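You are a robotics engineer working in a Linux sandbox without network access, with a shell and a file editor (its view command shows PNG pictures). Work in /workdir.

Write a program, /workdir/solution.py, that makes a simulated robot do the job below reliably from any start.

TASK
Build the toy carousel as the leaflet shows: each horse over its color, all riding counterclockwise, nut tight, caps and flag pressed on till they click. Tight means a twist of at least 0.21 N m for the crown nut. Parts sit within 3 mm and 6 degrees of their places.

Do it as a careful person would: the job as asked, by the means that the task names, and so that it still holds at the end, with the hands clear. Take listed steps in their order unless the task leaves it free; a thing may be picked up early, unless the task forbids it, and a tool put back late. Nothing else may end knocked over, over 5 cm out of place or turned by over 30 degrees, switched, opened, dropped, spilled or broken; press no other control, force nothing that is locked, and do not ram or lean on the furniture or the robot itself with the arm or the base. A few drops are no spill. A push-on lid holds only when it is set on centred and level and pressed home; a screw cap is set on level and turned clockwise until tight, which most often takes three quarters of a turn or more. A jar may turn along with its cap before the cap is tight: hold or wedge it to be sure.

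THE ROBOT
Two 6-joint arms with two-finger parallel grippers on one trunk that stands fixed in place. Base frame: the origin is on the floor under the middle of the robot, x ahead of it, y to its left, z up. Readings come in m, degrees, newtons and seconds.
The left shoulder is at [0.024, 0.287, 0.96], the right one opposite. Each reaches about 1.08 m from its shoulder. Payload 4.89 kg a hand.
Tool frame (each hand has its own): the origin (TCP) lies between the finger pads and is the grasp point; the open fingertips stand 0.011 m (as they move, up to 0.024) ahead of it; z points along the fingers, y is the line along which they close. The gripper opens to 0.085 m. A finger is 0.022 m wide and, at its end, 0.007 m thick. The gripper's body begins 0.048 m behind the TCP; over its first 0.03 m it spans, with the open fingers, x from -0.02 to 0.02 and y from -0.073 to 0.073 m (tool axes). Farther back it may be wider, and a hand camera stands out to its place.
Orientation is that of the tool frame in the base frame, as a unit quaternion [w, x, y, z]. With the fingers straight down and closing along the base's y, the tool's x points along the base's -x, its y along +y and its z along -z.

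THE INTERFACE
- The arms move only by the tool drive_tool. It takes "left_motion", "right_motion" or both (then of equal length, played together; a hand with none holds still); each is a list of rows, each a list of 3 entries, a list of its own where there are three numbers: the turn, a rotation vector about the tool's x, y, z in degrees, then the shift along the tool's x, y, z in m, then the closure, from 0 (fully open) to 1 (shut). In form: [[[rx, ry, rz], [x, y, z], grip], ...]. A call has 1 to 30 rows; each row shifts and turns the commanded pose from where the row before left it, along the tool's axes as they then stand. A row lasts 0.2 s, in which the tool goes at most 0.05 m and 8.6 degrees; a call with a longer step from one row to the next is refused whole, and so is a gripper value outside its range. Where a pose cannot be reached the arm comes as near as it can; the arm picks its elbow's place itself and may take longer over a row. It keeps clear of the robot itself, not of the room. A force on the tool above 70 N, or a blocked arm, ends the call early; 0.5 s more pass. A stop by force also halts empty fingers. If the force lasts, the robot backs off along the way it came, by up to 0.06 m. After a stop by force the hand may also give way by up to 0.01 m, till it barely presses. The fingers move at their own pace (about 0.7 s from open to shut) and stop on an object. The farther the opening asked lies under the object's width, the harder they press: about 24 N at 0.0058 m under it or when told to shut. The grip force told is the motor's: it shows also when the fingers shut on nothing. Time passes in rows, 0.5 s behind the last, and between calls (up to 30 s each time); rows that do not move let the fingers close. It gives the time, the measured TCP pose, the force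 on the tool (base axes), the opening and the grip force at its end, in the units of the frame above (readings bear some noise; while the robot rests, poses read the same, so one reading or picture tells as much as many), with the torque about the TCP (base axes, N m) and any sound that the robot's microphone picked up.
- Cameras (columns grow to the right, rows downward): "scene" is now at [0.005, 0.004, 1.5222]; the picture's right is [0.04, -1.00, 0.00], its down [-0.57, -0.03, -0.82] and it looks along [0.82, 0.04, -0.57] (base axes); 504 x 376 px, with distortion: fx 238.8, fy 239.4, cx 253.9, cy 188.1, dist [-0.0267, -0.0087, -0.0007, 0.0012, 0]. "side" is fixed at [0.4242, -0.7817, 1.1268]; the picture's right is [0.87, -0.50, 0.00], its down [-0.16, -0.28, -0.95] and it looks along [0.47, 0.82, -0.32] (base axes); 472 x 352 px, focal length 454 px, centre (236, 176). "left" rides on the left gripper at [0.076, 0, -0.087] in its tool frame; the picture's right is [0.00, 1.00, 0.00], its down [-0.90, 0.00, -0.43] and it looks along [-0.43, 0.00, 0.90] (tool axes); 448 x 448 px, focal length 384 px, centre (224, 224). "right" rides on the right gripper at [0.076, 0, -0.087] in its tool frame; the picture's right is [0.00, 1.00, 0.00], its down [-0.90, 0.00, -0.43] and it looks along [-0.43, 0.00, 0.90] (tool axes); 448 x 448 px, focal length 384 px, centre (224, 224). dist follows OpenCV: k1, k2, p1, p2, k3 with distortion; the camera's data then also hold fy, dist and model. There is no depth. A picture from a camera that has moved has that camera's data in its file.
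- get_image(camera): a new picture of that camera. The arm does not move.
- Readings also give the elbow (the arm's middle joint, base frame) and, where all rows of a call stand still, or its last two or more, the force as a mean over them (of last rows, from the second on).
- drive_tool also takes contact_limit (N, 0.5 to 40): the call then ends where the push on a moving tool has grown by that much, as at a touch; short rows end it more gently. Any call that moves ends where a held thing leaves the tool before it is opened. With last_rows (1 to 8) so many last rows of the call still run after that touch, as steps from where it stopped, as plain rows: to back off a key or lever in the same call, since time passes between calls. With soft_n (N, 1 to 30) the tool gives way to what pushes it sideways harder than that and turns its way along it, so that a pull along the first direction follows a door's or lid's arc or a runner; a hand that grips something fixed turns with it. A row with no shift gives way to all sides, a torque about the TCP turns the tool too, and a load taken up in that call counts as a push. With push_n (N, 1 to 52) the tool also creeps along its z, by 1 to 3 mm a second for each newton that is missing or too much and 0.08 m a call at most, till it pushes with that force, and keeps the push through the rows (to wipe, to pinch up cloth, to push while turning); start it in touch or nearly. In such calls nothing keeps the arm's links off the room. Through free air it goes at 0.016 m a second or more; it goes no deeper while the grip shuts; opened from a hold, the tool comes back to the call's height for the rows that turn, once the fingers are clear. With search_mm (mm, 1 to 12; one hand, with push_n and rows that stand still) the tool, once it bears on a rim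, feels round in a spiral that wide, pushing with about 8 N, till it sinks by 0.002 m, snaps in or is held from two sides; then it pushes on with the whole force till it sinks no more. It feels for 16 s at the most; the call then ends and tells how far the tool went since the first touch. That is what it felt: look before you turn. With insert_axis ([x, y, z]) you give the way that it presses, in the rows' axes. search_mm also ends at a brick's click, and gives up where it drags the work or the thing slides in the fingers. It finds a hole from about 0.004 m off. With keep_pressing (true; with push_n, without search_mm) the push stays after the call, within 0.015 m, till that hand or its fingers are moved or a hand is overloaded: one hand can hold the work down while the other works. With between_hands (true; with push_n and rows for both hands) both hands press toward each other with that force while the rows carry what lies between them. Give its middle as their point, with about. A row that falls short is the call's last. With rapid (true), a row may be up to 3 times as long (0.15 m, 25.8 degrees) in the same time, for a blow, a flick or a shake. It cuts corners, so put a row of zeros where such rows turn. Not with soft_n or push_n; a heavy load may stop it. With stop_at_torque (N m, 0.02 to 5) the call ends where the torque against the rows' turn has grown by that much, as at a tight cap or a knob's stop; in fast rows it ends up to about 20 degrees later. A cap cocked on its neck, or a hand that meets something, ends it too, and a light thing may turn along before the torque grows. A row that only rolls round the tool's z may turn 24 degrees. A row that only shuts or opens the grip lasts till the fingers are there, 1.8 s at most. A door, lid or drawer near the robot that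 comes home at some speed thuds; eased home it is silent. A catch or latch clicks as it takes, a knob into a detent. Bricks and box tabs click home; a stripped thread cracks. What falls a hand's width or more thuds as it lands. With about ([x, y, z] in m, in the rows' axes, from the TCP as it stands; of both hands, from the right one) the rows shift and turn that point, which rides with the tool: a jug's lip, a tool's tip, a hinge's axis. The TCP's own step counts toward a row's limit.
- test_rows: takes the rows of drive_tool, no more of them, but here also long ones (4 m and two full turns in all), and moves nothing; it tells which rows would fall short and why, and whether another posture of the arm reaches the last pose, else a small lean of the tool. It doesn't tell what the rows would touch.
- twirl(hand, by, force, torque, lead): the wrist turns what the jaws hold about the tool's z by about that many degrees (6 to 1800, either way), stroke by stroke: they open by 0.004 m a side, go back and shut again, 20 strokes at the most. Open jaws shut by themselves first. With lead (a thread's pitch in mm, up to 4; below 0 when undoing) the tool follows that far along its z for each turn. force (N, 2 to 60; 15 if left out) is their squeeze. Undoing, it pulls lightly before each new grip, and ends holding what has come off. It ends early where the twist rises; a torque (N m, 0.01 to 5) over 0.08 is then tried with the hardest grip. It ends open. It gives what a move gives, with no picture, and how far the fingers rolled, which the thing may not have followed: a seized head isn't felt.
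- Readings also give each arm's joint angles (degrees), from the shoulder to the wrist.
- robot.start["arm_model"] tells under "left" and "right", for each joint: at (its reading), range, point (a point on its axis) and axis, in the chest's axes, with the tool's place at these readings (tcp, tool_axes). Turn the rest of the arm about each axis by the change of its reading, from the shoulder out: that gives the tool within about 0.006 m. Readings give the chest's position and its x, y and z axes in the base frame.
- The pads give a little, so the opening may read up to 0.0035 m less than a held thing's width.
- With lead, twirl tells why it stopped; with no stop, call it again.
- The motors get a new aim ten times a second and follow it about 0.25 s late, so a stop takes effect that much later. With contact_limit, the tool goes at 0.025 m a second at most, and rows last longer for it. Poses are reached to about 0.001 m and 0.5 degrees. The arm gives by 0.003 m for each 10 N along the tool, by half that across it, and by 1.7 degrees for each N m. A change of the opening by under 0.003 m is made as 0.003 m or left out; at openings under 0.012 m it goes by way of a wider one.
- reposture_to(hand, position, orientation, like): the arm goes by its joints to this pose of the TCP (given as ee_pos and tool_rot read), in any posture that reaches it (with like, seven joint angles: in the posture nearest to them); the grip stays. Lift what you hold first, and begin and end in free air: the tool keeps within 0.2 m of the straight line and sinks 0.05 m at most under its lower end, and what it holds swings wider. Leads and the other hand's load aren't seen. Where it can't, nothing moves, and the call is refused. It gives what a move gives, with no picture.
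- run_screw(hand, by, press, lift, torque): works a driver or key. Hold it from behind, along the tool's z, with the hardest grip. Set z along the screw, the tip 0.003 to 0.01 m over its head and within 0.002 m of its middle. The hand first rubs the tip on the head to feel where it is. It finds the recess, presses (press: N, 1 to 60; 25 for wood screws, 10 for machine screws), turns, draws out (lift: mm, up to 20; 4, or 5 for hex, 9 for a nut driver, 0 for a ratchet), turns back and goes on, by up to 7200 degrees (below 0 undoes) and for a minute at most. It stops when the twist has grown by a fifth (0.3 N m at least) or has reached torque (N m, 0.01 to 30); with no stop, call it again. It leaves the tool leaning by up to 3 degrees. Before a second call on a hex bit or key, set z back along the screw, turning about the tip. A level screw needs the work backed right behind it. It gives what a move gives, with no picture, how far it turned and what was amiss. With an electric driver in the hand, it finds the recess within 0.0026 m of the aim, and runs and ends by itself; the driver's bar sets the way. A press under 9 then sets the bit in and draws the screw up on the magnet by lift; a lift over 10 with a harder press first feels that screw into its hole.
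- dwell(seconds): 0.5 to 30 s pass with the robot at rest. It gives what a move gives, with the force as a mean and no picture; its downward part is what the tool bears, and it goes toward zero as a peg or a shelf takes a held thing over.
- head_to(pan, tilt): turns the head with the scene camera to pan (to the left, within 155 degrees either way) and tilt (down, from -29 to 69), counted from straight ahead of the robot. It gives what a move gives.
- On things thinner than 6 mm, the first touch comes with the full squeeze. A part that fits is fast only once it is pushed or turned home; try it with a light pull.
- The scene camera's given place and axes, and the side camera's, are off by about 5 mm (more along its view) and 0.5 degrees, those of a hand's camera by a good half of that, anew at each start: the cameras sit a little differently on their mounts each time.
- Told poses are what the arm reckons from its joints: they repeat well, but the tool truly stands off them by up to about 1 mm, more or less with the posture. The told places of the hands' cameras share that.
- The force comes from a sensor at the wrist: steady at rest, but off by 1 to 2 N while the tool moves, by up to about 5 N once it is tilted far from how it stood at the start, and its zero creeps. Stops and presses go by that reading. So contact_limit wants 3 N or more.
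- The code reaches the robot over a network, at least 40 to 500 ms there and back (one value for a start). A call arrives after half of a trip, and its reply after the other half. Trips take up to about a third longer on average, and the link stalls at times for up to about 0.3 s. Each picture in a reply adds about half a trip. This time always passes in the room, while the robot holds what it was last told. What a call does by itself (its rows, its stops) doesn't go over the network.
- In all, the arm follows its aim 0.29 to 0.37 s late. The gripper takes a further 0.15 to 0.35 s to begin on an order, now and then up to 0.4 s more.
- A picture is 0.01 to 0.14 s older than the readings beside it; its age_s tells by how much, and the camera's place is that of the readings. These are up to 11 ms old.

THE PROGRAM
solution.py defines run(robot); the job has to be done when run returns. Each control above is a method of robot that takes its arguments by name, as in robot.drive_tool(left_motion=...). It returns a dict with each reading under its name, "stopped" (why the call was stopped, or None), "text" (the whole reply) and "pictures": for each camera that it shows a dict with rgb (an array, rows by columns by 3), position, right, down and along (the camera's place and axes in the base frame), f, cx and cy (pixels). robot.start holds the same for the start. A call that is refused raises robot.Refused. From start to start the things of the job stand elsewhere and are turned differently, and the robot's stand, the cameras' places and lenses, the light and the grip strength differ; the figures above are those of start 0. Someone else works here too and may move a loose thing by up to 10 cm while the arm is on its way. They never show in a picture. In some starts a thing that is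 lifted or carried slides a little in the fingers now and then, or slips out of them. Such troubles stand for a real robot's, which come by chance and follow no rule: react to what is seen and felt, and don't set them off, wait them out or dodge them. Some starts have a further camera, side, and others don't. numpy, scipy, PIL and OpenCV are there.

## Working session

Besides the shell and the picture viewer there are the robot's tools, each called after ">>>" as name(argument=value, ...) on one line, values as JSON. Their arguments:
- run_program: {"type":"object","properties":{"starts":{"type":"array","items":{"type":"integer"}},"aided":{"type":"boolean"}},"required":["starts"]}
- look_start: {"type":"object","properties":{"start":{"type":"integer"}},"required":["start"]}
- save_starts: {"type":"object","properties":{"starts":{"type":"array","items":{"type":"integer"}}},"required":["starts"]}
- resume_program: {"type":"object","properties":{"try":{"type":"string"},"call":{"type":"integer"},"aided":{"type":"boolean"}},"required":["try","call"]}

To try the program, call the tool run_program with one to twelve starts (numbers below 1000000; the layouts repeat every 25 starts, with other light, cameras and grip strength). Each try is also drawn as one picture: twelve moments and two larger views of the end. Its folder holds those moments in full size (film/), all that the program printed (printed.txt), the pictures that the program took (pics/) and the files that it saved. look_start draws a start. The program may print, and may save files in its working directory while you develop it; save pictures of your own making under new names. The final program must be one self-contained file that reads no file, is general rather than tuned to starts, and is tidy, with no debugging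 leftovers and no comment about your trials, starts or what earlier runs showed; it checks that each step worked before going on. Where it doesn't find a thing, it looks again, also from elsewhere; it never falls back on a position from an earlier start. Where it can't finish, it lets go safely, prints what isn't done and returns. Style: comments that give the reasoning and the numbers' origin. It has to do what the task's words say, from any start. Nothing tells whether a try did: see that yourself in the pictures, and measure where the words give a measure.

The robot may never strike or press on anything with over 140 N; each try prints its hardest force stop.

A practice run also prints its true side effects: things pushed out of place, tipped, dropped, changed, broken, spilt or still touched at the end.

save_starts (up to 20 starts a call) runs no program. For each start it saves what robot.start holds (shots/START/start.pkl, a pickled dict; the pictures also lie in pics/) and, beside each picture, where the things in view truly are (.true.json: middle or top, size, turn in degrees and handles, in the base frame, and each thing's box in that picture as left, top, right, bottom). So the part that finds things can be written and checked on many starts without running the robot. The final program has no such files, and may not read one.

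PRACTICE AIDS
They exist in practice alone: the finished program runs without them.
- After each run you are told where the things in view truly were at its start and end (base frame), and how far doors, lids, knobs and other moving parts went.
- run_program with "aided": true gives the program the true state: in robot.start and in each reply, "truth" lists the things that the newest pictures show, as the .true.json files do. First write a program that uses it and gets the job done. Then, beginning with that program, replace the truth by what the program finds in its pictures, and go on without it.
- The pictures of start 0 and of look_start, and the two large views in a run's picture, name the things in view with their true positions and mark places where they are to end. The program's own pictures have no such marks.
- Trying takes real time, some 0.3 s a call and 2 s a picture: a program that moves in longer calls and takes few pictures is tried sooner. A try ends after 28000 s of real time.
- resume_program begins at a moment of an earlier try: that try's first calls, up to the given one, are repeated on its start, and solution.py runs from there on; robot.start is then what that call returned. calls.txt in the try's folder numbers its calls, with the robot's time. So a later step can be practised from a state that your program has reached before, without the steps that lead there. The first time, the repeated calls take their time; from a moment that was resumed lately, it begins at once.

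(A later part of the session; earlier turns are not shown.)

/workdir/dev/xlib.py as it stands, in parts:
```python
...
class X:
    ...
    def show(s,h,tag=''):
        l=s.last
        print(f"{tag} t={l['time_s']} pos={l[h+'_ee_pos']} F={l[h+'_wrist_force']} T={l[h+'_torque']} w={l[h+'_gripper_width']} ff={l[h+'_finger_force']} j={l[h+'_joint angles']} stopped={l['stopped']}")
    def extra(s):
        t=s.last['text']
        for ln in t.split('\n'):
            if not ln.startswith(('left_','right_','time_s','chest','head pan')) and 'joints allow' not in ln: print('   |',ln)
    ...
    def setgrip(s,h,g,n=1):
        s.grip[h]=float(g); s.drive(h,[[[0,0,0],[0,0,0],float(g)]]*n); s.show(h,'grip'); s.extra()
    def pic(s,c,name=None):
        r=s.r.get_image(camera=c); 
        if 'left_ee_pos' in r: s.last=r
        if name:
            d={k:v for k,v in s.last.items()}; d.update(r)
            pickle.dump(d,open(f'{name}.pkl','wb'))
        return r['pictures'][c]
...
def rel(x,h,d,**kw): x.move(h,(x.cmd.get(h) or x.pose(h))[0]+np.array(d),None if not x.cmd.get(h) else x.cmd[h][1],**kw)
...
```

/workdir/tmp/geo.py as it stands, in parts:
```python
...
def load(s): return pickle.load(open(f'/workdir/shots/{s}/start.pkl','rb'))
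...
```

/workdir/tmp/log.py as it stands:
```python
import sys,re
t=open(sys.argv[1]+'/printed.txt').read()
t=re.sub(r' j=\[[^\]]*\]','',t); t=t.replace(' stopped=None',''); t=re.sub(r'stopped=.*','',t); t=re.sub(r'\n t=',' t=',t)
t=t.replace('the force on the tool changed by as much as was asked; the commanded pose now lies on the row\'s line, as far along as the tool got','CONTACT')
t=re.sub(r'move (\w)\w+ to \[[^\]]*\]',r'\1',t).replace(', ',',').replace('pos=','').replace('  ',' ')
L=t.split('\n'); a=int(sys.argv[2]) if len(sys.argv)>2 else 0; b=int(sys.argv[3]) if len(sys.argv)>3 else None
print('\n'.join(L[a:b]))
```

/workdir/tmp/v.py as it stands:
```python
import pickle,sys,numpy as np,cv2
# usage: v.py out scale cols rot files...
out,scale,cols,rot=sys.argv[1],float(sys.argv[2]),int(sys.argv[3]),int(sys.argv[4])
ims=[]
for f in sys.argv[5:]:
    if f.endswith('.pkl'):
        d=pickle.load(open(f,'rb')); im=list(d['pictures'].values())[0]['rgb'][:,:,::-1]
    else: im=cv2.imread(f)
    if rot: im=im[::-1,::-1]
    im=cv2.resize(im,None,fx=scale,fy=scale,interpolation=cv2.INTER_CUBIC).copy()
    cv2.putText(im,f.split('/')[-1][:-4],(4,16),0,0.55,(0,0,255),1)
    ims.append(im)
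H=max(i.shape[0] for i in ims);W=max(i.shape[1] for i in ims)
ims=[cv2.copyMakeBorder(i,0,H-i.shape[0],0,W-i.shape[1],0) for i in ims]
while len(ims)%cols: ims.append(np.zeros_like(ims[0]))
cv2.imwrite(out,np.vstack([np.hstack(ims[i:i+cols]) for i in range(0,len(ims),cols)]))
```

>>> resume_program(try="runs/006_start20", call=106, aided=true)

```text
start 20: the program ran to its end; ended at 335 s after 83 calls; force stops 0; side effects: cs nut is still touched; picture: runs/007_start20/film.png
truly, at the start (base frame, m): carousel deck middle [0.849, 0.065, 0.843], turned -108.0 degrees; center column middle [0.66, 0.375, 0.792], turned 107.0 degrees; horse pole middle [0.904, -0.137, 0.799], turned -172.0 degrees; carousel horse middle [0.624, -0.081, 0.772], turned -90.0 degrees; horse pole middle [0.91, -0.184, 0.799], turned -172.0 degrees; carousel horse middle [0.765, -0.191, 0.772], turned -90.0 degrees; horse pole middle [0.917, -0.232, 0.799], turned -172.0 degrees; carousel horse middle [0.674, -0.226, 0.772], turned 109.0 degrees; horse pole middle [0.924, -0.279, 0.799], turned -172.0 degrees; carousel horse middle [0.844, -0.389, 0.772], turned -96.0 degrees; horse pole middle [0.931, -0.327, 0.799], turned -172.0 degrees; carousel horse middle [0.744, -0.283, 0.772], turned 93.0 degrees; striped canopy middle [0.86, 0.345, 0.768], turned -165.0 degrees; pole cap middle [0.639, -0.402, 0.748], turned -64.0 degrees; pole cap middle [0.784, -0.348, 0.748], turned 161.0 degrees; pole cap middle [0.675, 0.057, 0.748], turned 68.0 degrees
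truly, at the end (base frame, m): carousel deck middle [0.849, 0.067, 0.843], turned -108.0 degrees; center column middle [0.849, 0.067, 0.822], turned 109.0 degrees; horse pole middle [0.808, 0.008, 0.804], turned 179.0 degrees; carousel horse middle [0.624, -0.081, 0.772], turned -90.0 degrees; horse pole middle [0.892, 0.009, 0.804], turned -157.0 degrees; carousel horse middle [0.809, 0.007, 0.817], turned -43.0 degrees; horse pole middle [0.781, 0.089, 0.804], turned -150.0 degrees; carousel horse middle [0.674, -0.226, 0.772], turned 109.0 degrees; horse pole middle [0.924, -0.279, 0.799], turned -172.0 degrees; carousel horse middle [0.844, -0.389, 0.772], turned -96.0 degrees; horse pole middle [0.931, -0.327, 0.799], turned -172.0 degrees; carousel horse middle [0.744, -0.283, 0.772], turned 93.0 degrees; striped canopy middle [0.849, 0.068, 0.892], turned -165.0 degrees; pole cap middle [0.81, 0.006, 0.858], turned -80.0 degrees; pole cap middle [0.784, -0.348, 0.748], turned 161.0 degrees; pole cap middle [0.675, 0.057, 0.748], turned 68.0 degrees
.0, 53.6, 113.8, 90.0, 0.4] stopped=None
[{'name': 'striped canopy', 'centre': [0.849, 0.067, 0.892], 'size': [0.208, 0.208, 0.056], 'yaw': -165.0, 'tilt': 0, 'foot_top_z': [0.864, 0.92]}] [{'name': 'carousel deck', 'centre': [0.849, 0.067, 0.843], 'size': [0.212, 0.212, 0.206], 'yaw': -108.0, 'tilt': 0, 'foot_top_z': [0.74, 0.946]}]
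move left to [0.62 0.2  1.  ] err [-0.1  0.6  1.3] ang 0.36
 t=317.5 pos=[0.6199, 0.2006, 1.0013] F=[0.2, -0.6, 0.0] T=[0.1, 0.03, 0.02] w=0.0511 ff=0.1 j=[8.6, 15.6, 0.0, 93.1, 108.9, 90.1, 8.2] stopped=None
--- nut
move left to [0.6236 0.1446 0.8165] err [-0.5  0.7  0.3] ang 0.35
 t=319.6 pos=[0.6231, 0.1453, 0.8168] F=[0.1, 0.3, 0.6] T=[-0.05, 0.03, 0.03] w=0.0511 ff=0.1 j=[13.6, 31.6, 0.0, 100.5, 131.8, 89.9, -11.3] stopped=None
move left to [0.6236 0.1446 0.7665] err [-0.4  0.4  0.9] ang 0.39
 t=321.2 pos=[0.6232, 0.145, 0.7674] F=[0.2, -0.1, 0.4] T=[0.02, 0.03, 0.03] w=0.0511 ff=0.1 j=[13.6, 36.4, 0.0, 101.9, 138.0, 89.9, -11.3] stopped=None
grip t=323.6 pos=[0.6231, 0.145, 0.7675] F=[0.3, -0.5, 0.5] T=[0.04, 0.04, 0.02] w=0.0281 ff=29.1 j=[13.6, 36.4, 0.0, 101.9, 138.0, 89.9, -11.3] stopped=None
move left to [0.6236 0.1446 0.9915] err [-0.4 -0.5  0.8] ang 0.35
 t=326.0 pos=[0.6232, 0.1441, 0.9923] F=[0.2, -0.3, -0.8] T=[0.04, 0.02, 0.0] w=0.0281 ff=29.0 j=[13.7, 19.6, 0.0, 89.1, 108.4, 89.9, -11.2] stopped=None
move left to [0.849 0.067 0.985] err [ 0.  -0.4 -0.3] ang 0.36
 t=328.5 pos=[0.849, 0.0666, 0.9847] F=[0.0, 0.1, 0.0] T=[-0.04, -0.01, 0.03] w=0.0281 ff=28.6 j=[15.2, 59.6, 0.0, 22.7, 82.0, 89.9, -9.8] stopped=None
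move left to [0.849 0.067 0.976] err [ 0.2 -0.2  0.3] ang 0.26
 t=329.9 pos=[0.8492, 0.0668, 0.9763] F=[0.0, 0.1, 0.1] T=[-0.01, -0.01, 0.02] w=0.0281 ff=29.2 j=[15.2, 59.3, 0.0, 24.7, 83.7, 89.9, -9.8] stopped=None
move left to [0.849 0.067 0.93 ] err [-0.1  0.5 25.2] ang 0.35
 t=333.2 pos=[0.8489, 0.0675, 0.9552] F=[0.1, 0.3, 0.8] T=[0.07, 0.0, 0.03] w=0.0281 ff=29.2 j=[15.1, 58.7, 0.0, 28.8, 87.2, 89.9, -9.8] stopped=stopped in row 13 (left hand): the force on the tool changed by as much as was asked; the commanded pose now lies on the row's line, as far along as the tool got
   | stopped in row 13 (left hand): the force on the tool changed by as much as was asked; the commanded pose now lies on the row's line, as far along as the tool got
 still t=334.6 pos=[0.8489, 0.0675, 0.9552] F=[0.1, -0.2, 0.5] T=[0.1, 0.01, 0.01] w=0.0281 ff=28.6 j=[15.1, 58.7, 0.0, 28.8, 87.2, 89.9, -9.8] stopped=None
MARK
```

```bash
cd /workdir; python3 tmp/log.py runs/007_start20 | cut -c1-170 | sed -n '1,58p' | grep -v "^\[{" | sed 's/ T=\[[^]]*\]//; s/ ang [0-9.]*//'; R=runs/007_start20; python3 tmp/v.py tmp/a.png 1.05 4 1 runs/006_start20/{col_over,pole_over234,pole_in234}.pkl $R/{horse_pre,horse_over,horse_after,cap_pre,cap_over,cap_after,can_hold,can_over,nut_over}.pkl
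```

```text
r err [0.3 0.3 0.4] t=206.3 [0.7774,0.0843,1.0057] F=[-1.2,-1.0,-0.2] w=0.0296 ff=0.1
--- horse
r err [0.5 0.1 0.6] t=210.3 [0.7655,-0.1848,0.9345] F=[0.1,-0.1,0.1] w=0.0429 ff=0.0
r err [-1.  0.3 0.1] t=212.1 [0.764,-0.1846,0.834] F=[-0.2,-0.8,0.1] w=0.0429 ff=0.0
r err [-0.8 0.2 -0.5] t=213.7 [0.7642,-0.1847,0.7834] F=[-0.1,-0.3,0.2] w=0.0429 ff=0.0
grip t=215.5 [0.7642,-0.1847,0.7836] F=[-0.3,-0.2,0.3] w=0.0159 ff=28.4
r err [-0.2 0.2 -0.6] t=217.6 [0.7648,-0.1847,0.9433] F=[-0.7,0.4,-0.5] w=0.0159 ff=28.7
r err [-0.6 0.5 0.2] t=220.4 [0.8023,0.0125,0.9121] F=[-0.5,-0.1,-0.2] w=0.0159 ff=29.0
r err [-0.3 0.3 -0.1] t=221.8 [0.8026,0.0123,0.8868] F=[-0.3,0.3,0.6] w=0.0159 ff=28.5
r err [ 0.1 -0.5 5.7] t=227.2 [0.803,0.0115,0.8276] F=[-0.7,0.0,1.4] w=0.0159 ff=28.6 
  | stopped in row 22 (right hand): CONTACT
 still t=228.6 [0.803,0.0115,0.8277] F=[-0.5,-0.1,0.6] w=0.0159 ff=28.5
grip t=230.3 [0.803,0.0115,0.8276] F=[-0.6,0.0,0.5] w=0.0252 ff=0.1
r err [ 0.7 0.1 -0.1] t=232.1 [0.8037,0.0116,0.9475] F=[-0.4,0.4,-0.1] w=0.0252 ff=0.0
--- cap
r err [ 1.3 -0.5 0.8] t=235.5 [0.6403,-0.4025,0.9173] F=[-1.3,0.2,0.3] w=0.0425 ff=0.0
r err [ 1.2 -0.3 1.1] t=237.3 [0.6402,-0.4023,0.7976] F=[-0.7,-0.1,0.6] w=0.0425 ff=0.0
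r err [ 1. -0.3 0.8] t=238.7 [0.64,-0.4023,0.7673] F=[-1.1,-0.6,0.0] w=0.0425 ff=0.0
grip t=240.9 [0.64,-0.4023,0.7674] F=[-1.0,-0.5,-0.1] w=0.0181 ff=28.9
r err [ 1.5 -0.4 1.5] t=243.1 [0.6405,-0.4024,0.928] F=[-0.9,-0.4,0.8] w=0.0181 ff=28.7
r err [0.6 0.5 0.5] t=246.9 [0.8076,0.0095,0.9305] F=[-1.1,-0.7,0.3] w=0.0181 ff=28.4
r err [0.4 0.3 0.3] t=248.5 [0.8074,0.0093,0.8893] F=[-1.1,-0.5,0.1] w=0.0181 ff=29.1
r err [ 0.7 0.3 17.3] t=251.1 [0.8077,0.0093,0.8773] F=[-0.6,-0.5,1.5] w=0.0181 ff=28.9 
  | stopped in row 9 (right hand): CONTACT
 still t=252.5 [0.8077,0.0093,0.8773] F=[-0.5,-0.7,0.5] w=0.0181 ff=28.7
r err [0.1 0.1 1.4] t=254.1 [0.8078,0.0094,0.8772] F=[-0.3,-0.4,3.4] w=0.0181 ff=29.4
r err [-0.1 0.2 2.9] t=255.7 [0.8076,0.0095,0.8772] F=[-0.6,-0.4,5.5] w=0.0181 ff=28.9
r err [0.2 0.3 4.3] t=257.3 [0.8079,0.0096,0.8771] F=[-0.2,-0.3,7.3] w=0.0181 ff=28.7
r err [ 0.1 -0.1 5.7] t=258.9 [0.8078,0.0092,0.877] F=[-1.1,-0.6,10.3] w=0.0181 ff=28.7
r err [-0.3 0.2 7.1] t=260.5 [0.8074,0.0095,0.8769] F=[-1.0,-0.5,11.7] w=0.0181 ff=28.5
r err [0.6 0.6 7.8] t=262.1 [0.8083,0.0099,0.8761] F=[-1.0,-1.0,14.2] w=0.0178 ff=28.9
  | heard: snap
r err [0.4 0.4 9.2] t=263.6 [0.8081,0.0097,0.876] F=[-0.7,-0.9,15.4] w=0.0178 ff=29.0
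r err [0. 0.1 7.5] t=265.2 [0.8077,0.0094,0.8728] F=[-1.0,-0.5,12.6] w=0.0166 ff=28.4
r err [0.7 0.1 8.8] t=266.8 [0.8084,0.0094,0.8726] F=[-1.5,-0.9,15.3] w=0.0166 ff=29.1
r err [ 0.5 0.3 10.3] t=268.4 [0.8082,0.0096,0.8726] F=[-1.4,-0.9,17.1] w=0.0166 ff=28.9
r err [ 0.8 0.3 11.7] t=270.0 [0.8085,0.0096,0.8725] F=[-1.2,-0.7,20.3] w=0.0166 ff=28.8
r err [ 1.2 -0.1 13. ] t=271.6 [0.8089,0.0092,0.8723] F=[-1.2,-0.4,21.9] w=0.0163 ff=29.0
r err [ 0.8 0.5 10.2] t=273.2 [0.8085,0.0098,0.868] F=[-1.0,-1.6,18.4] w=0.0163 ff=28.9
r err [ 0.9 0. 11.7] t=274.8 [0.8086,0.0093,0.868] F=[-1.3,-1.0,21.4] w=0.0163 ff=28.7
r err [-1.  0.2 0.2] t=276.5 [0.8076,0.0095,0.8682] F=[-0.2,-0.3,0.9] w=0.0163 ff=28.5
grip t=277.9 [0.8076,0.0095,0.8681] F=[-0.6,-1.0,-0.1] w=0.0337 ff=0.1
r err [-0.5 0.4 -0.2] t=279.5 [0.8081,0.0097,0.9478] F=[-0.9,-0.2,0.0] w=0.0337 ff=0.1
r err [-0.2 -0.4 1.6] t=282.6 [0.5998,-0.3504,1.0516] F=[-0.3,-0.5,0.1] w=0.0337 ff=0.0
--- canopy
l err [ 0.3 -0.3 -0.3] t=285.0 [0.8603,0.3447,0.9497] F=[-0.1,-0.4,0.1] w=0.0507 ff=0.0
l err [0.3 0. 0.2] t=286.8 [0.8603,0.345,0.8402] F=[0.8,-0.1,1.1] w=0.0507 ff=0.0
[0.86 0.345 0.  ]
l err [0.4 0. 0.4] t=291.9 [0.8604,0.345,0.8404] F=[0.6,0.1,0.7] w=0.0507 ff=0.1
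l err [-0.1 -0.3 -0.1] t=293.3 [0.8539,0.3463,0.8101] F=[0.3,0.1,0.8] w=0.0507 ff=0.1
grip t=295.1 [0.8539,0.3462,0.8104] F=[0.4,-0.6,0.9] w=0.0296 ff=29.3
 still t=296.4 [0.8539,0.3463,0.8104] F=[0.7,-0.1,0.5] w=0.0296 ff=28.9
l err [-0.1 -0.3 0.1] t=299.0 [0.8539,0.3463,1.0303] F=[-0.5,-0.4,-1.9] w=0.0296 ff=28.3
l err [ 0.4 -0.5 -0.1] t=302.0 [0.8434,0.0681,1.0301] F=[-0.2,0.4,-1.7] w=0.0296 ff=28.6
l err [ 0. -0.2 14.2] t=310.6 [0.843,0.0684,0.9344] F=[-0.2,-0.5,-1.5] w=0.0296 ff=28.5 
  | stopped in row 4 (left hand): CONTACT
```

View /workdir/tmp/a.png

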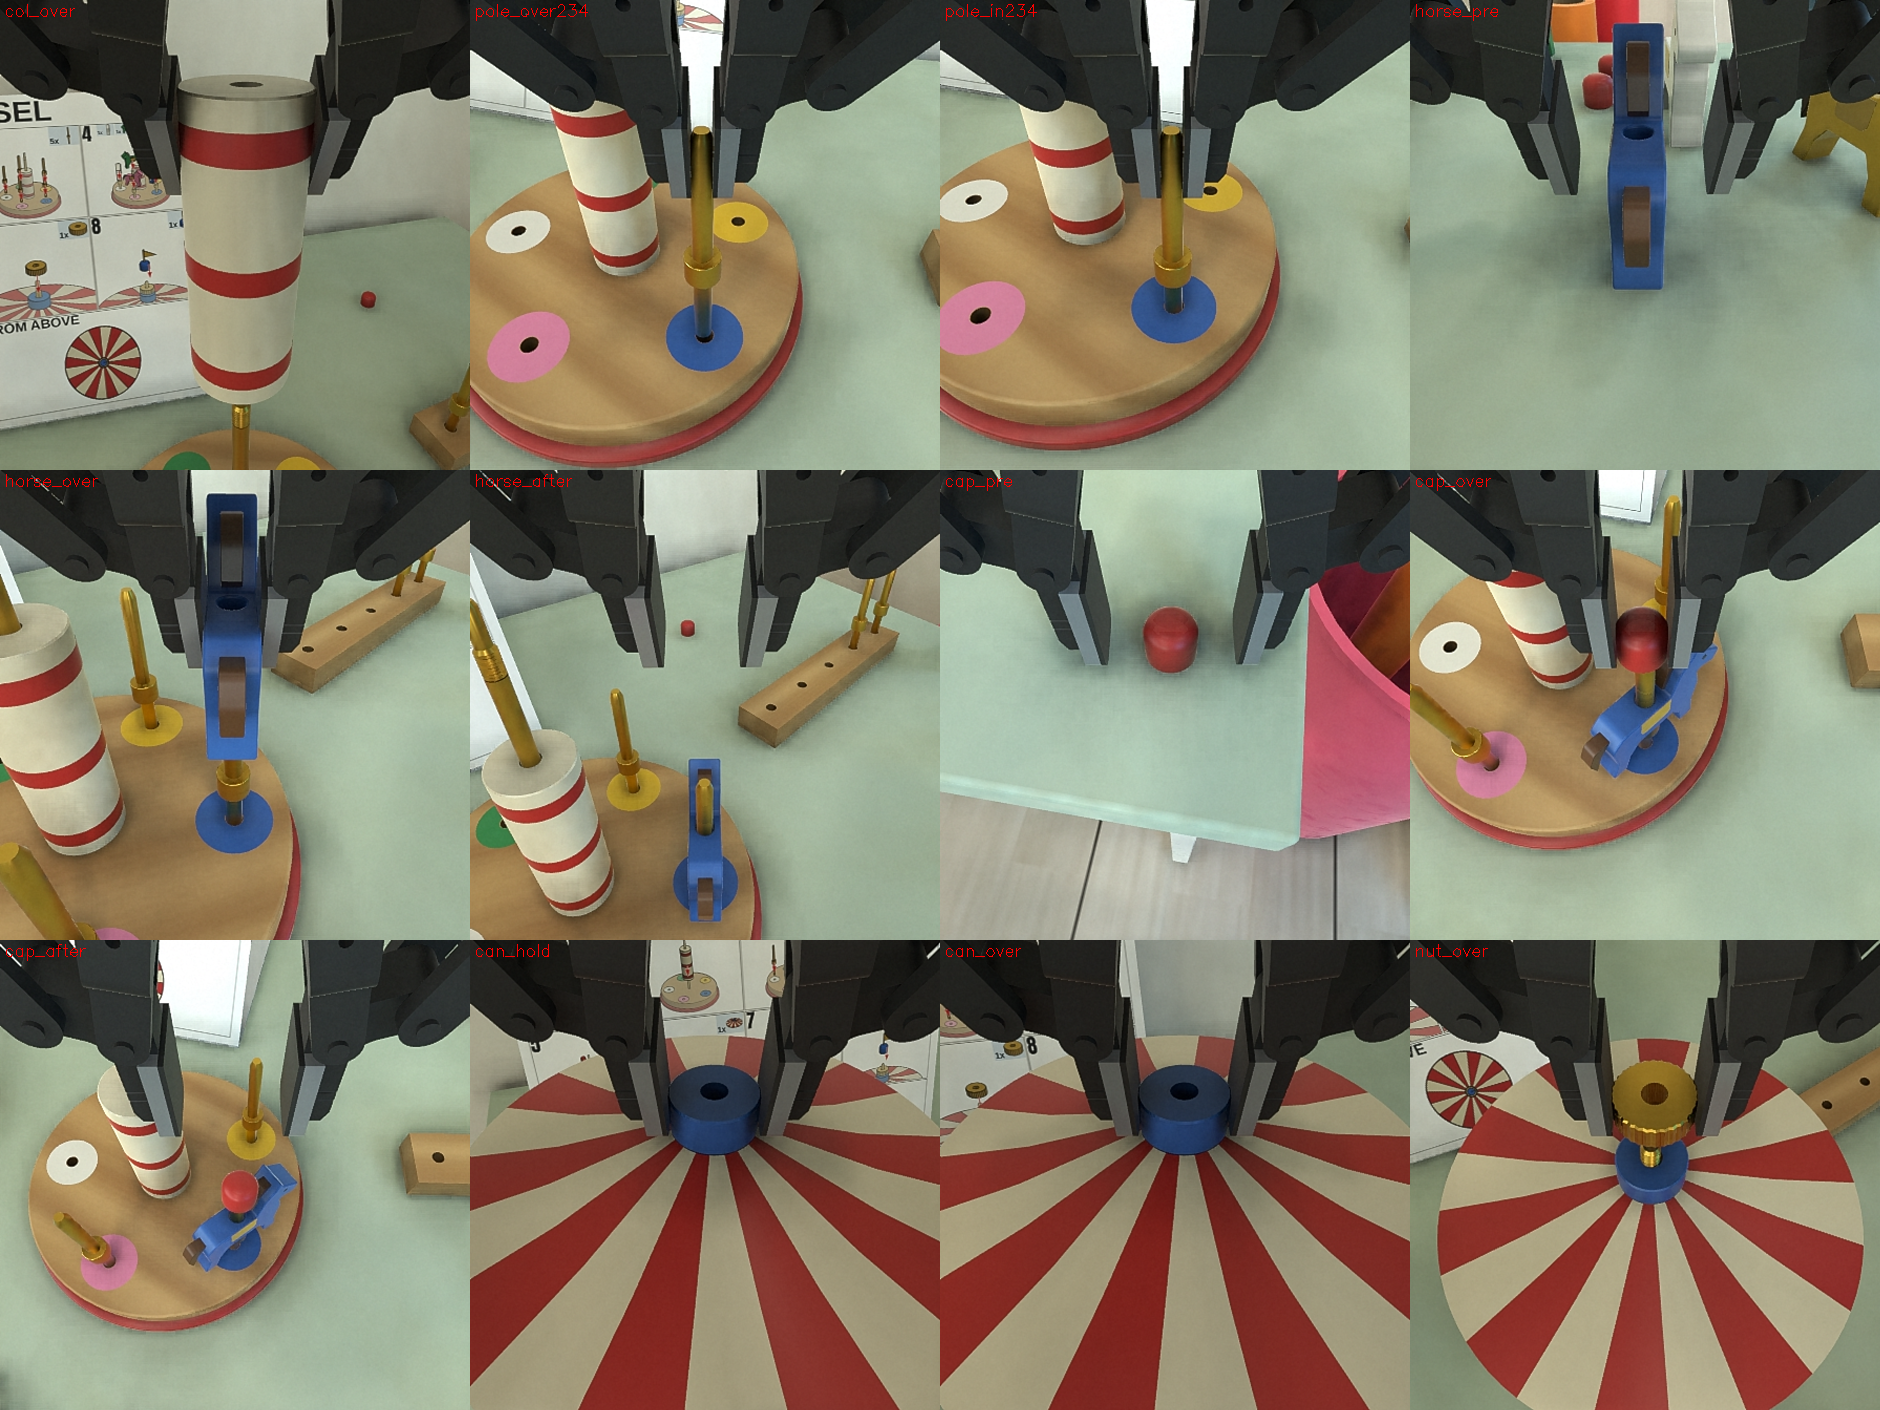

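```bash
cd /workdir; cat > tmp/tr.py <<'E'
import pickle,sys
for f in sys.argv[2:]:
    d=pickle.load(open(f,'rb'))
    print(f.split('/')[-1],[(t['name'].split()[-1],t['centre'],t['yaw'],t['tilt']) for t in d['truth'] if eval(sys.argv[1],{'c':t['centre'],'n':t['name']})])
E
R=runs/007_start20; python3 tmp/tr.py "abs(c[0]-.807)<.02 and abs(c[1])<.03" $R/{horse_hold,horse_over,horse_on,horse_after,cap_over,cap_on,cap_after,nut_over}.pkl; tail -2 $R/calls.txt; wc -l $R/calls.txt
cat > dev/e5.py <<'E'
def run(robot):
    x=X(robot); r='right'; l='left'; x.grip[l]=1.
    D=np.array([0.849,0.067,0.])
    for k in range(6):
        x.last=robot.twirl(hand=l,by=720,lead=1.25,torque=0.3); x.show(l,'twirl'); x.extra(); x.pic(l,f'tw{k}'); print(x.last['truth'][0])
        if 'twist' in x.last['text'] or 'tight' in x.last['text']: break
    x.cmd[l]=None
    x.setgrip(l,0.45); rel(x,l,[0,0,0.04],still=2); x.pic(l,'nut_after'); x.pic('side','nut_side')
E
cat dev/xlib.py dev/e5.py > solution.py
```

```text
horse_hold.pkl [('pole', [0.807, 0.009, 0.804], -171.0, 0)]
horse_over.pkl [('pole', [0.807, 0.009, 0.804], -171.0, 0), ('horse', [0.807, 0.009, 0.876], -36.0, 1)]
horse_on.pkl [('pole', [0.808, 0.009, 0.804], -171.0, 0), ('horse', [0.808, 0.008, 0.817], -36.0, 0)]
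horse_after.pkl [('pole', [0.808, 0.009, 0.804], -171.0, 0), ('horse', [0.808, 0.008, 0.816], -36.0, 0)]
cap_over.pkl [('pole', [0.808, 0.009, 0.804], -171.0, 0), ('horse', [0.808, 0.008, 0.816], -36.0, 0), ('cap', [0.807, 0.009, 0.871], -64.0, 0)]
cap_on.pkl [('pole', [0.808, 0.009, 0.804], 179.0, 0), ('horse', [0.808, 0.009, 0.816], -43.0, 0), ('cap', [0.808, 0.009, 0.857], -80.0, 0)]
cap_after.pkl [('pole', [0.808, 0.008, 0.804], 179.0, 2), ('horse', [0.809, 0.007, 0.817], -43.0, 2), ('cap', [0.809, 0.006, 0.858], -80.0, 2)]
nut_over.pkl [('pole', [0.808, 0.008, 0.804], 179.0, 2), ('horse', [0.809, 0.007, 0.817], -43.0, 2), ('cap', [0.809, 0.006, 0.858], -80.0, 2)]
188 334.6 s drive_tool
189 334.7 s get_image
189 runs/007_start20/calls.txt
```

>>> resume_program(try="runs/007_start20", call=188, aided=true)

```text
start 20: the program ran to its end; ended at 513 s after 12 calls; force stops 0; side effects: none; picture: runs/008_start20/film.png
truly, at the start (base frame, m): carousel deck middle [0.849, 0.065, 0.843], turned -108.0 degrees; center column middle [0.66, 0.375, 0.792], turned 107.0 degrees; horse pole middle [0.904, -0.137, 0.799], turned -172.0 degrees; carousel horse middle [0.624, -0.081, 0.772], turned -90.0 degrees; horse pole middle [0.91, -0.184, 0.799], turned -172.0 degrees; carousel horse middle [0.765, -0.191, 0.772], turned -90.0 degrees; horse pole middle [0.917, -0.232, 0.799], turned -172.0 degrees; carousel horse middle [0.674, -0.226, 0.772], turned 109.0 degrees; horse pole middle [0.924, -0.279, 0.799], turned -172.0 degrees; carousel horse middle [0.844, -0.389, 0.772], turned -96.0 degrees; horse pole middle [0.931, -0.327, 0.799], turned -172.0 degrees; carousel horse middle [0.744, -0.283, 0.772], turned 93.0 degrees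; striped canopy middle [0.86, 0.345, 0.768], turned -165.0 degrees; pole cap middle [0.639, -0.402, 0.748], turned -64.0 degrees; pole cap middle [0.784, -0.348, 0.748], turned 161.0 degrees; pole cap middle [0.675, 0.057, 0.748], turned 68.0 degrees
truly, at the end (base frame, m): carousel deck middle [0.849, 0.067, 0.843], turned -108.0 degrees; center column middle [0.85, 0.067, 0.822], turned 109.0 degrees; horse pole middle [0.809, 0.007, 0.804], turned 179.0 degrees; carousel horse middle [0.624, -0.081, 0.772], turned -90.0 degrees; horse pole middle [0.892, 0.01, 0.804], turned -157.0 degrees; carousel horse middle [0.809, 0.006, 0.817], turned -42.0 degrees; horse pole middle [0.781, 0.089, 0.804], turned -150.0 degrees; carousel horse middle [0.674, -0.226, 0.772], turned 109.0 degrees; horse pole middle [0.924, -0.279, 0.799], turned -172.0 degrees; carousel horse middle [0.844, -0.389, 0.772], turned -96.0 degrees; horse pole middle [0.931, -0.327, 0.799], turned -172.0 degrees; carousel horse middle [0.744, -0.283, 0.772], turned 93.0 degrees; striped canopy middle [0.849, 0.068, 0.892], turned -165.0 degrees; pole cap middle [0.81, 0.006, 0.858], turned -80.0 degrees; pole cap middle [0.784, -0.348, 0.748], turned 161.0 degrees; pole cap middle [0.675, 0.057, 0.748], turned 68.0 degrees
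twirl t=387.8 pos=[0.8499, 0.067, 0.9522] F=[-0.2, -0.1, 0.3] T=[0.02, -0.04, 0.02] w=0.0422 ff=0.0 j=[15.3, 58.9, 0.0, 28.9, 87.7, 90.5, -9.8] stopped=None
   | fingers rolled: 720.0
   | strokes: 6
{'name': 'carousel deck', 'centre': [0.849, 0.067, 0.843], 'size': [0.212, 0.212, 0.206], 'yaw': -108.0, 'tilt': 0, 'foot_top_z': [0.74, 0.946]}
twirl t=441.3 pos=[0.8492, 0.0669, 0.949] F=[-0.1, 0.1, 0.2] T=[0.0, -0.02, 0.03] w=0.0414 ff=0.1 j=[15.5, 59.4, 0.0, 28.3, 87.1, 91.3, -9.7] stopped=None
   | fingers rolled: 720.0
   | strokes: 6
{'name': 'carousel deck', 'centre': [0.849, 0.067, 0.843], 'size': [0.212, 0.212, 0.206], 'yaw': -108.0, 'tilt': 0, 'foot_top_z': [0.74, 0.946]}
twirl t=496.0 pos=[0.8492, 0.0671, 0.9466] F=[0.3, -0.3, -0.1] T=[0.04, 0.02, 0.04] w=0.0411 ff=0.1 j=[15.6, 59.4, 0.0, 28.7, 87.4, 91.3, -9.8] stopped=None
   | fingers rolled: 720.0
   | strokes: 6
{'name': 'carousel deck', 'centre': [0.849, 0.067, 0.843], 'size': [0.212, 0.212, 0.206], 'yaw': -108.0, 'tilt': 0, 'foot_top_z': [0.74, 0.946]}
twirl t=509.7 pos=[0.8492, 0.0673, 0.9465] F=[-0.3, -0.1, -0.3] T=[0.04, -0.05, 0.03] w=0.0414 ff=0.1 j=[15.5, 59.5, 0.0, 28.5, 87.3, 91.2, -37.7] stopped=the twist at the wrist rose to the torque asked for
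   | fingers rolled: 18.0
   | strokes: 2
   | stopped: the twist at the wrist rose to the torque asked for
{'name': 'carousel deck', 'centre': [0.849, 0.067, 0.843], 'size': [0.212, 0.212, 0.206], 'yaw': -108.0, 'tilt': 0, 'foot_top_z': [0.74, 0.946]}
grip t=511.3 pos=[0.8492, 0.0672, 0.9465] F=[0.1, -0.1, -0.2] T=[0.03, 0.0, 0.04] w=0.0462 ff=0.1 j=[15.5, 59.5, 0.0, 28.5, 87.3, 91.2, -37.7] stopped=None
move left to [0.8492 0.0672 0.9865] err [-0.1  0.1  0.3] ang 0.00
 t=512.8 pos=[0.8491, 0.0673, 0.9868] F=[-0.3, 0.0, -0.1] T=[0.0, -0.05, 0.02] w=0.0462 ff=0.1 j=[15.5, 60.8, 0.0, 20.1, 80.1, 91.2, -37.7] stopped=None
```

```bash
cd /workdir; ls; ls dev tmp runs; cat dev/xlib.py
```

```text
dev
pics
runs
shots
solution.py
start0
tmp
dev:
e1.py
e2.py
e3.py
e4.py
e5.py
xlib.py

runs:
004_start0
005_start20
006_start20
007_start20
008_start20

tmp:
a.png
b.png
ba.py
geo.py
log.py
m0.png
m1.png
m20.pkl
mont.py
rect.py
s0_left.png
s0_right.png
s0_scene.png
s0_side.png
t.py
tab.py
tr.py
v.py
import numpy as np, time, pickle, os
from scipy.spatial.transform import Rotation as Rot
def Rz(d): return Rot.from_euler('z',d,degrees=True).as_matrix()
def Ry(d): return Rot.from_euler('y',d,degrees=True).as_matrix()
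def Rx(d): return Rot.from_euler('x',d,degrees=True).as_matrix()
DOWN=np.diag([-1.,1,-1])
def toolR(yaw,tilt=0,roll=0): return Rz(yaw)@Ry(-tilt)@DOWN@Rz(roll)
def q2R(q): return Rot.from_quat([q[1],q[2],q[3],q[0]]).as_matrix()
def R2q(R):
    q=Rot.from_matrix(R).as_quat(); return [float(q[3]),float(q[0]),float(q[1]),float(q[2])]
CAMP=np.array([0.076,0,-0.087]); CAMA=np.array([-0.4302,0,0.9027])
class X:
    def __init__(s,robot):
        s.r=robot; s.last=robot.start; s.grip={'left':0.,'right':0.}; s.n=0; s.cmd={}
        for h in s.grip:
            if s.last[h+'_gripper_width']<0.08: s.grip[h]=1. if s.last[h+'_finger_force']>1 else 1-s.last[h+'_gripper_width']/0.085
    def pose(s,h): return np.array(s.last[h+'_ee_pos']),q2R(s.last[h+'_tool_rot'])
    def show(s,h,tag=''):
        l=s.last
        print(f"{tag} t={l['time_s']} pos={l[h+'_ee_pos']} F={l[h+'_wrist_force']} T={l[h+'_torque']} w={l[h+'_gripper_width']} ff={l[h+'_finger_force']} j={l[h+'_joint angles']} stopped={l['stopped']}")
    def extra(s):
        t=s.last['text']
        for ln in t.split('\n'):
            if not ln.startswith(('left_','right_','time_s','chest','head pan')) and 'joints allow' not in ln: print('   |',ln)
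    def drive(s,h,rows,**kw):
        s.last=s.r.drive_tool(**{h+'_motion':rows},**kw); return s.last
    def move(s,h,p,R=None,grip=None,step=0.04,astep=8,still=0,**kw):
        p0,R0=s.cmd.get(h) or s.pose(h); p=np.array(p,float)
        if R is None: R=R0
        if grip is not None: s.grip[h]=float(grip)
        rv=Rot.from_matrix(R0.T@R).as_rotvec(degrees=True)
        n=max(1,int(np.ceil(np.linalg.norm(p-p0)/step)),int(np.ceil(np.linalg.norm(rv)/astep)))
        rows=[];Rc=R0;dR=Rot.from_rotvec(rv/n,degrees=True).as_matrix()
        for i in range(n):
            rows.append([(rv/n).tolist(),(Rc.T@(p-p0)/n).tolist(),s.grip[h]]); Rc=Rc@dR
        rows+=[[[0,0,0],[0,0,0],s.grip[h]]]*still
        for i in range(0,len(rows),30):
            s.drive(h,rows[i:i+30],**kw)
            if s.last['stopped']: break
        p1,R1=s.pose(h); s.cmd[h]=None if s.last['stopped'] or 'out of reach' in s.last['text'] else (p,R)
        print(f'move {h} to {p.round(4)} err {((p1-p)*1000).round(1)} ang {np.degrees(Rot.from_matrix(R1.T@R).magnitude()):.2f}'); s.show(h); s.extra()
        return s.last
    def setgrip(s,h,g,n=1):
        s.grip[h]=float(g); s.drive(h,[[[0,0,0],[0,0,0],float(g)]]*n); s.show(h,'grip'); s.extra()
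    def pic(s,c,name=None):
        r=s.r.get_image(camera=c); 
        if 'left_ee_pos' in r: s.last=r
        if name:
            d={k:v for k,v in s.last.items()}; d.update(r)
            pickle.dump(d,open(f'{name}.pkl','wb'))
        return r['pictures'][c]
    def look(s,h,target,dist,R,name=None,up=0,via=None,**kw):
        # camera at dist from the target, which shows 'up' degrees above the middle of the picture
        a=R@(Ry(-up)@CAMA)
        p=np.array(target)-a*dist-R@CAMP
        q=ik(h,p,R)
        if q is None or q[3]<8 or abs(q[6])>172: print('skip',name,q); return
        if via:
            p0,R0=s.pose(h)
            s.move(h,[p0[0],p0[1],max(via,p0[2])],R0); s.move(h,[p[0],p[1],max(via,p[2])],R)
        s.move(h,p,R,**kw)
        return s.pic(h,name)
def ik(h,p,R):
    sg=1 if h=='right' else -1
    b=np.array([0.06,-0.42*sg,0.96]); z=R[:,2]
    w=np.array(p)-0.242*z-b; d=np.hypot(w[0],w[1])
    az=np.arctan2(w[1],w[0])-sg*np.arcsin(0.134/d)
    f=np.array([np.cos(az),np.sin(az),0]); n=np.array([-f[1],f[0],0])
    a=np.cross(z,n); a/=np.linalg.norm(a)
    c=w-0.1*a; u,v=c@f,c[2]; L=np.hypot(u,v)
    cq=(L*L-0.425**2-0.392**2)/(2*0.425*0.392)
    if abs(cq)>1: return None
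    q4=np.arccos(cq); q2=np.arctan2(u,v)-np.arctan2(0.392*np.sin(q4),0.425+0.392*np.cos(q4))
    q5=q2+q4+np.arctan2(a[2],a@f); q6=np.pi/2-sg*np.arcsin(z@n)
    q7=sg*np.arctan2(np.cross(-a,R[:,0])@z,-a@R[:,0])
    return np.degrees([sg*az,q2,0,q4,q5,q6,q7])

Z=np.array([0,0,1.])
def still(x,h,n=2): x.drive(h,[[[0,0,0],[0,0,0],x.grip[h]]]*n); x.show(h,' still'); x.extra()
def rel(x,h,d,**kw): x.move(h,(x.cmd.get(h) or x.pose(h))[0]+np.array(d),None if not x.cmd.get(h) else x.cmd[h][1],**kw)
def truth(x,name): return [t for t in x.last['truth'] if name in t['name']]
```

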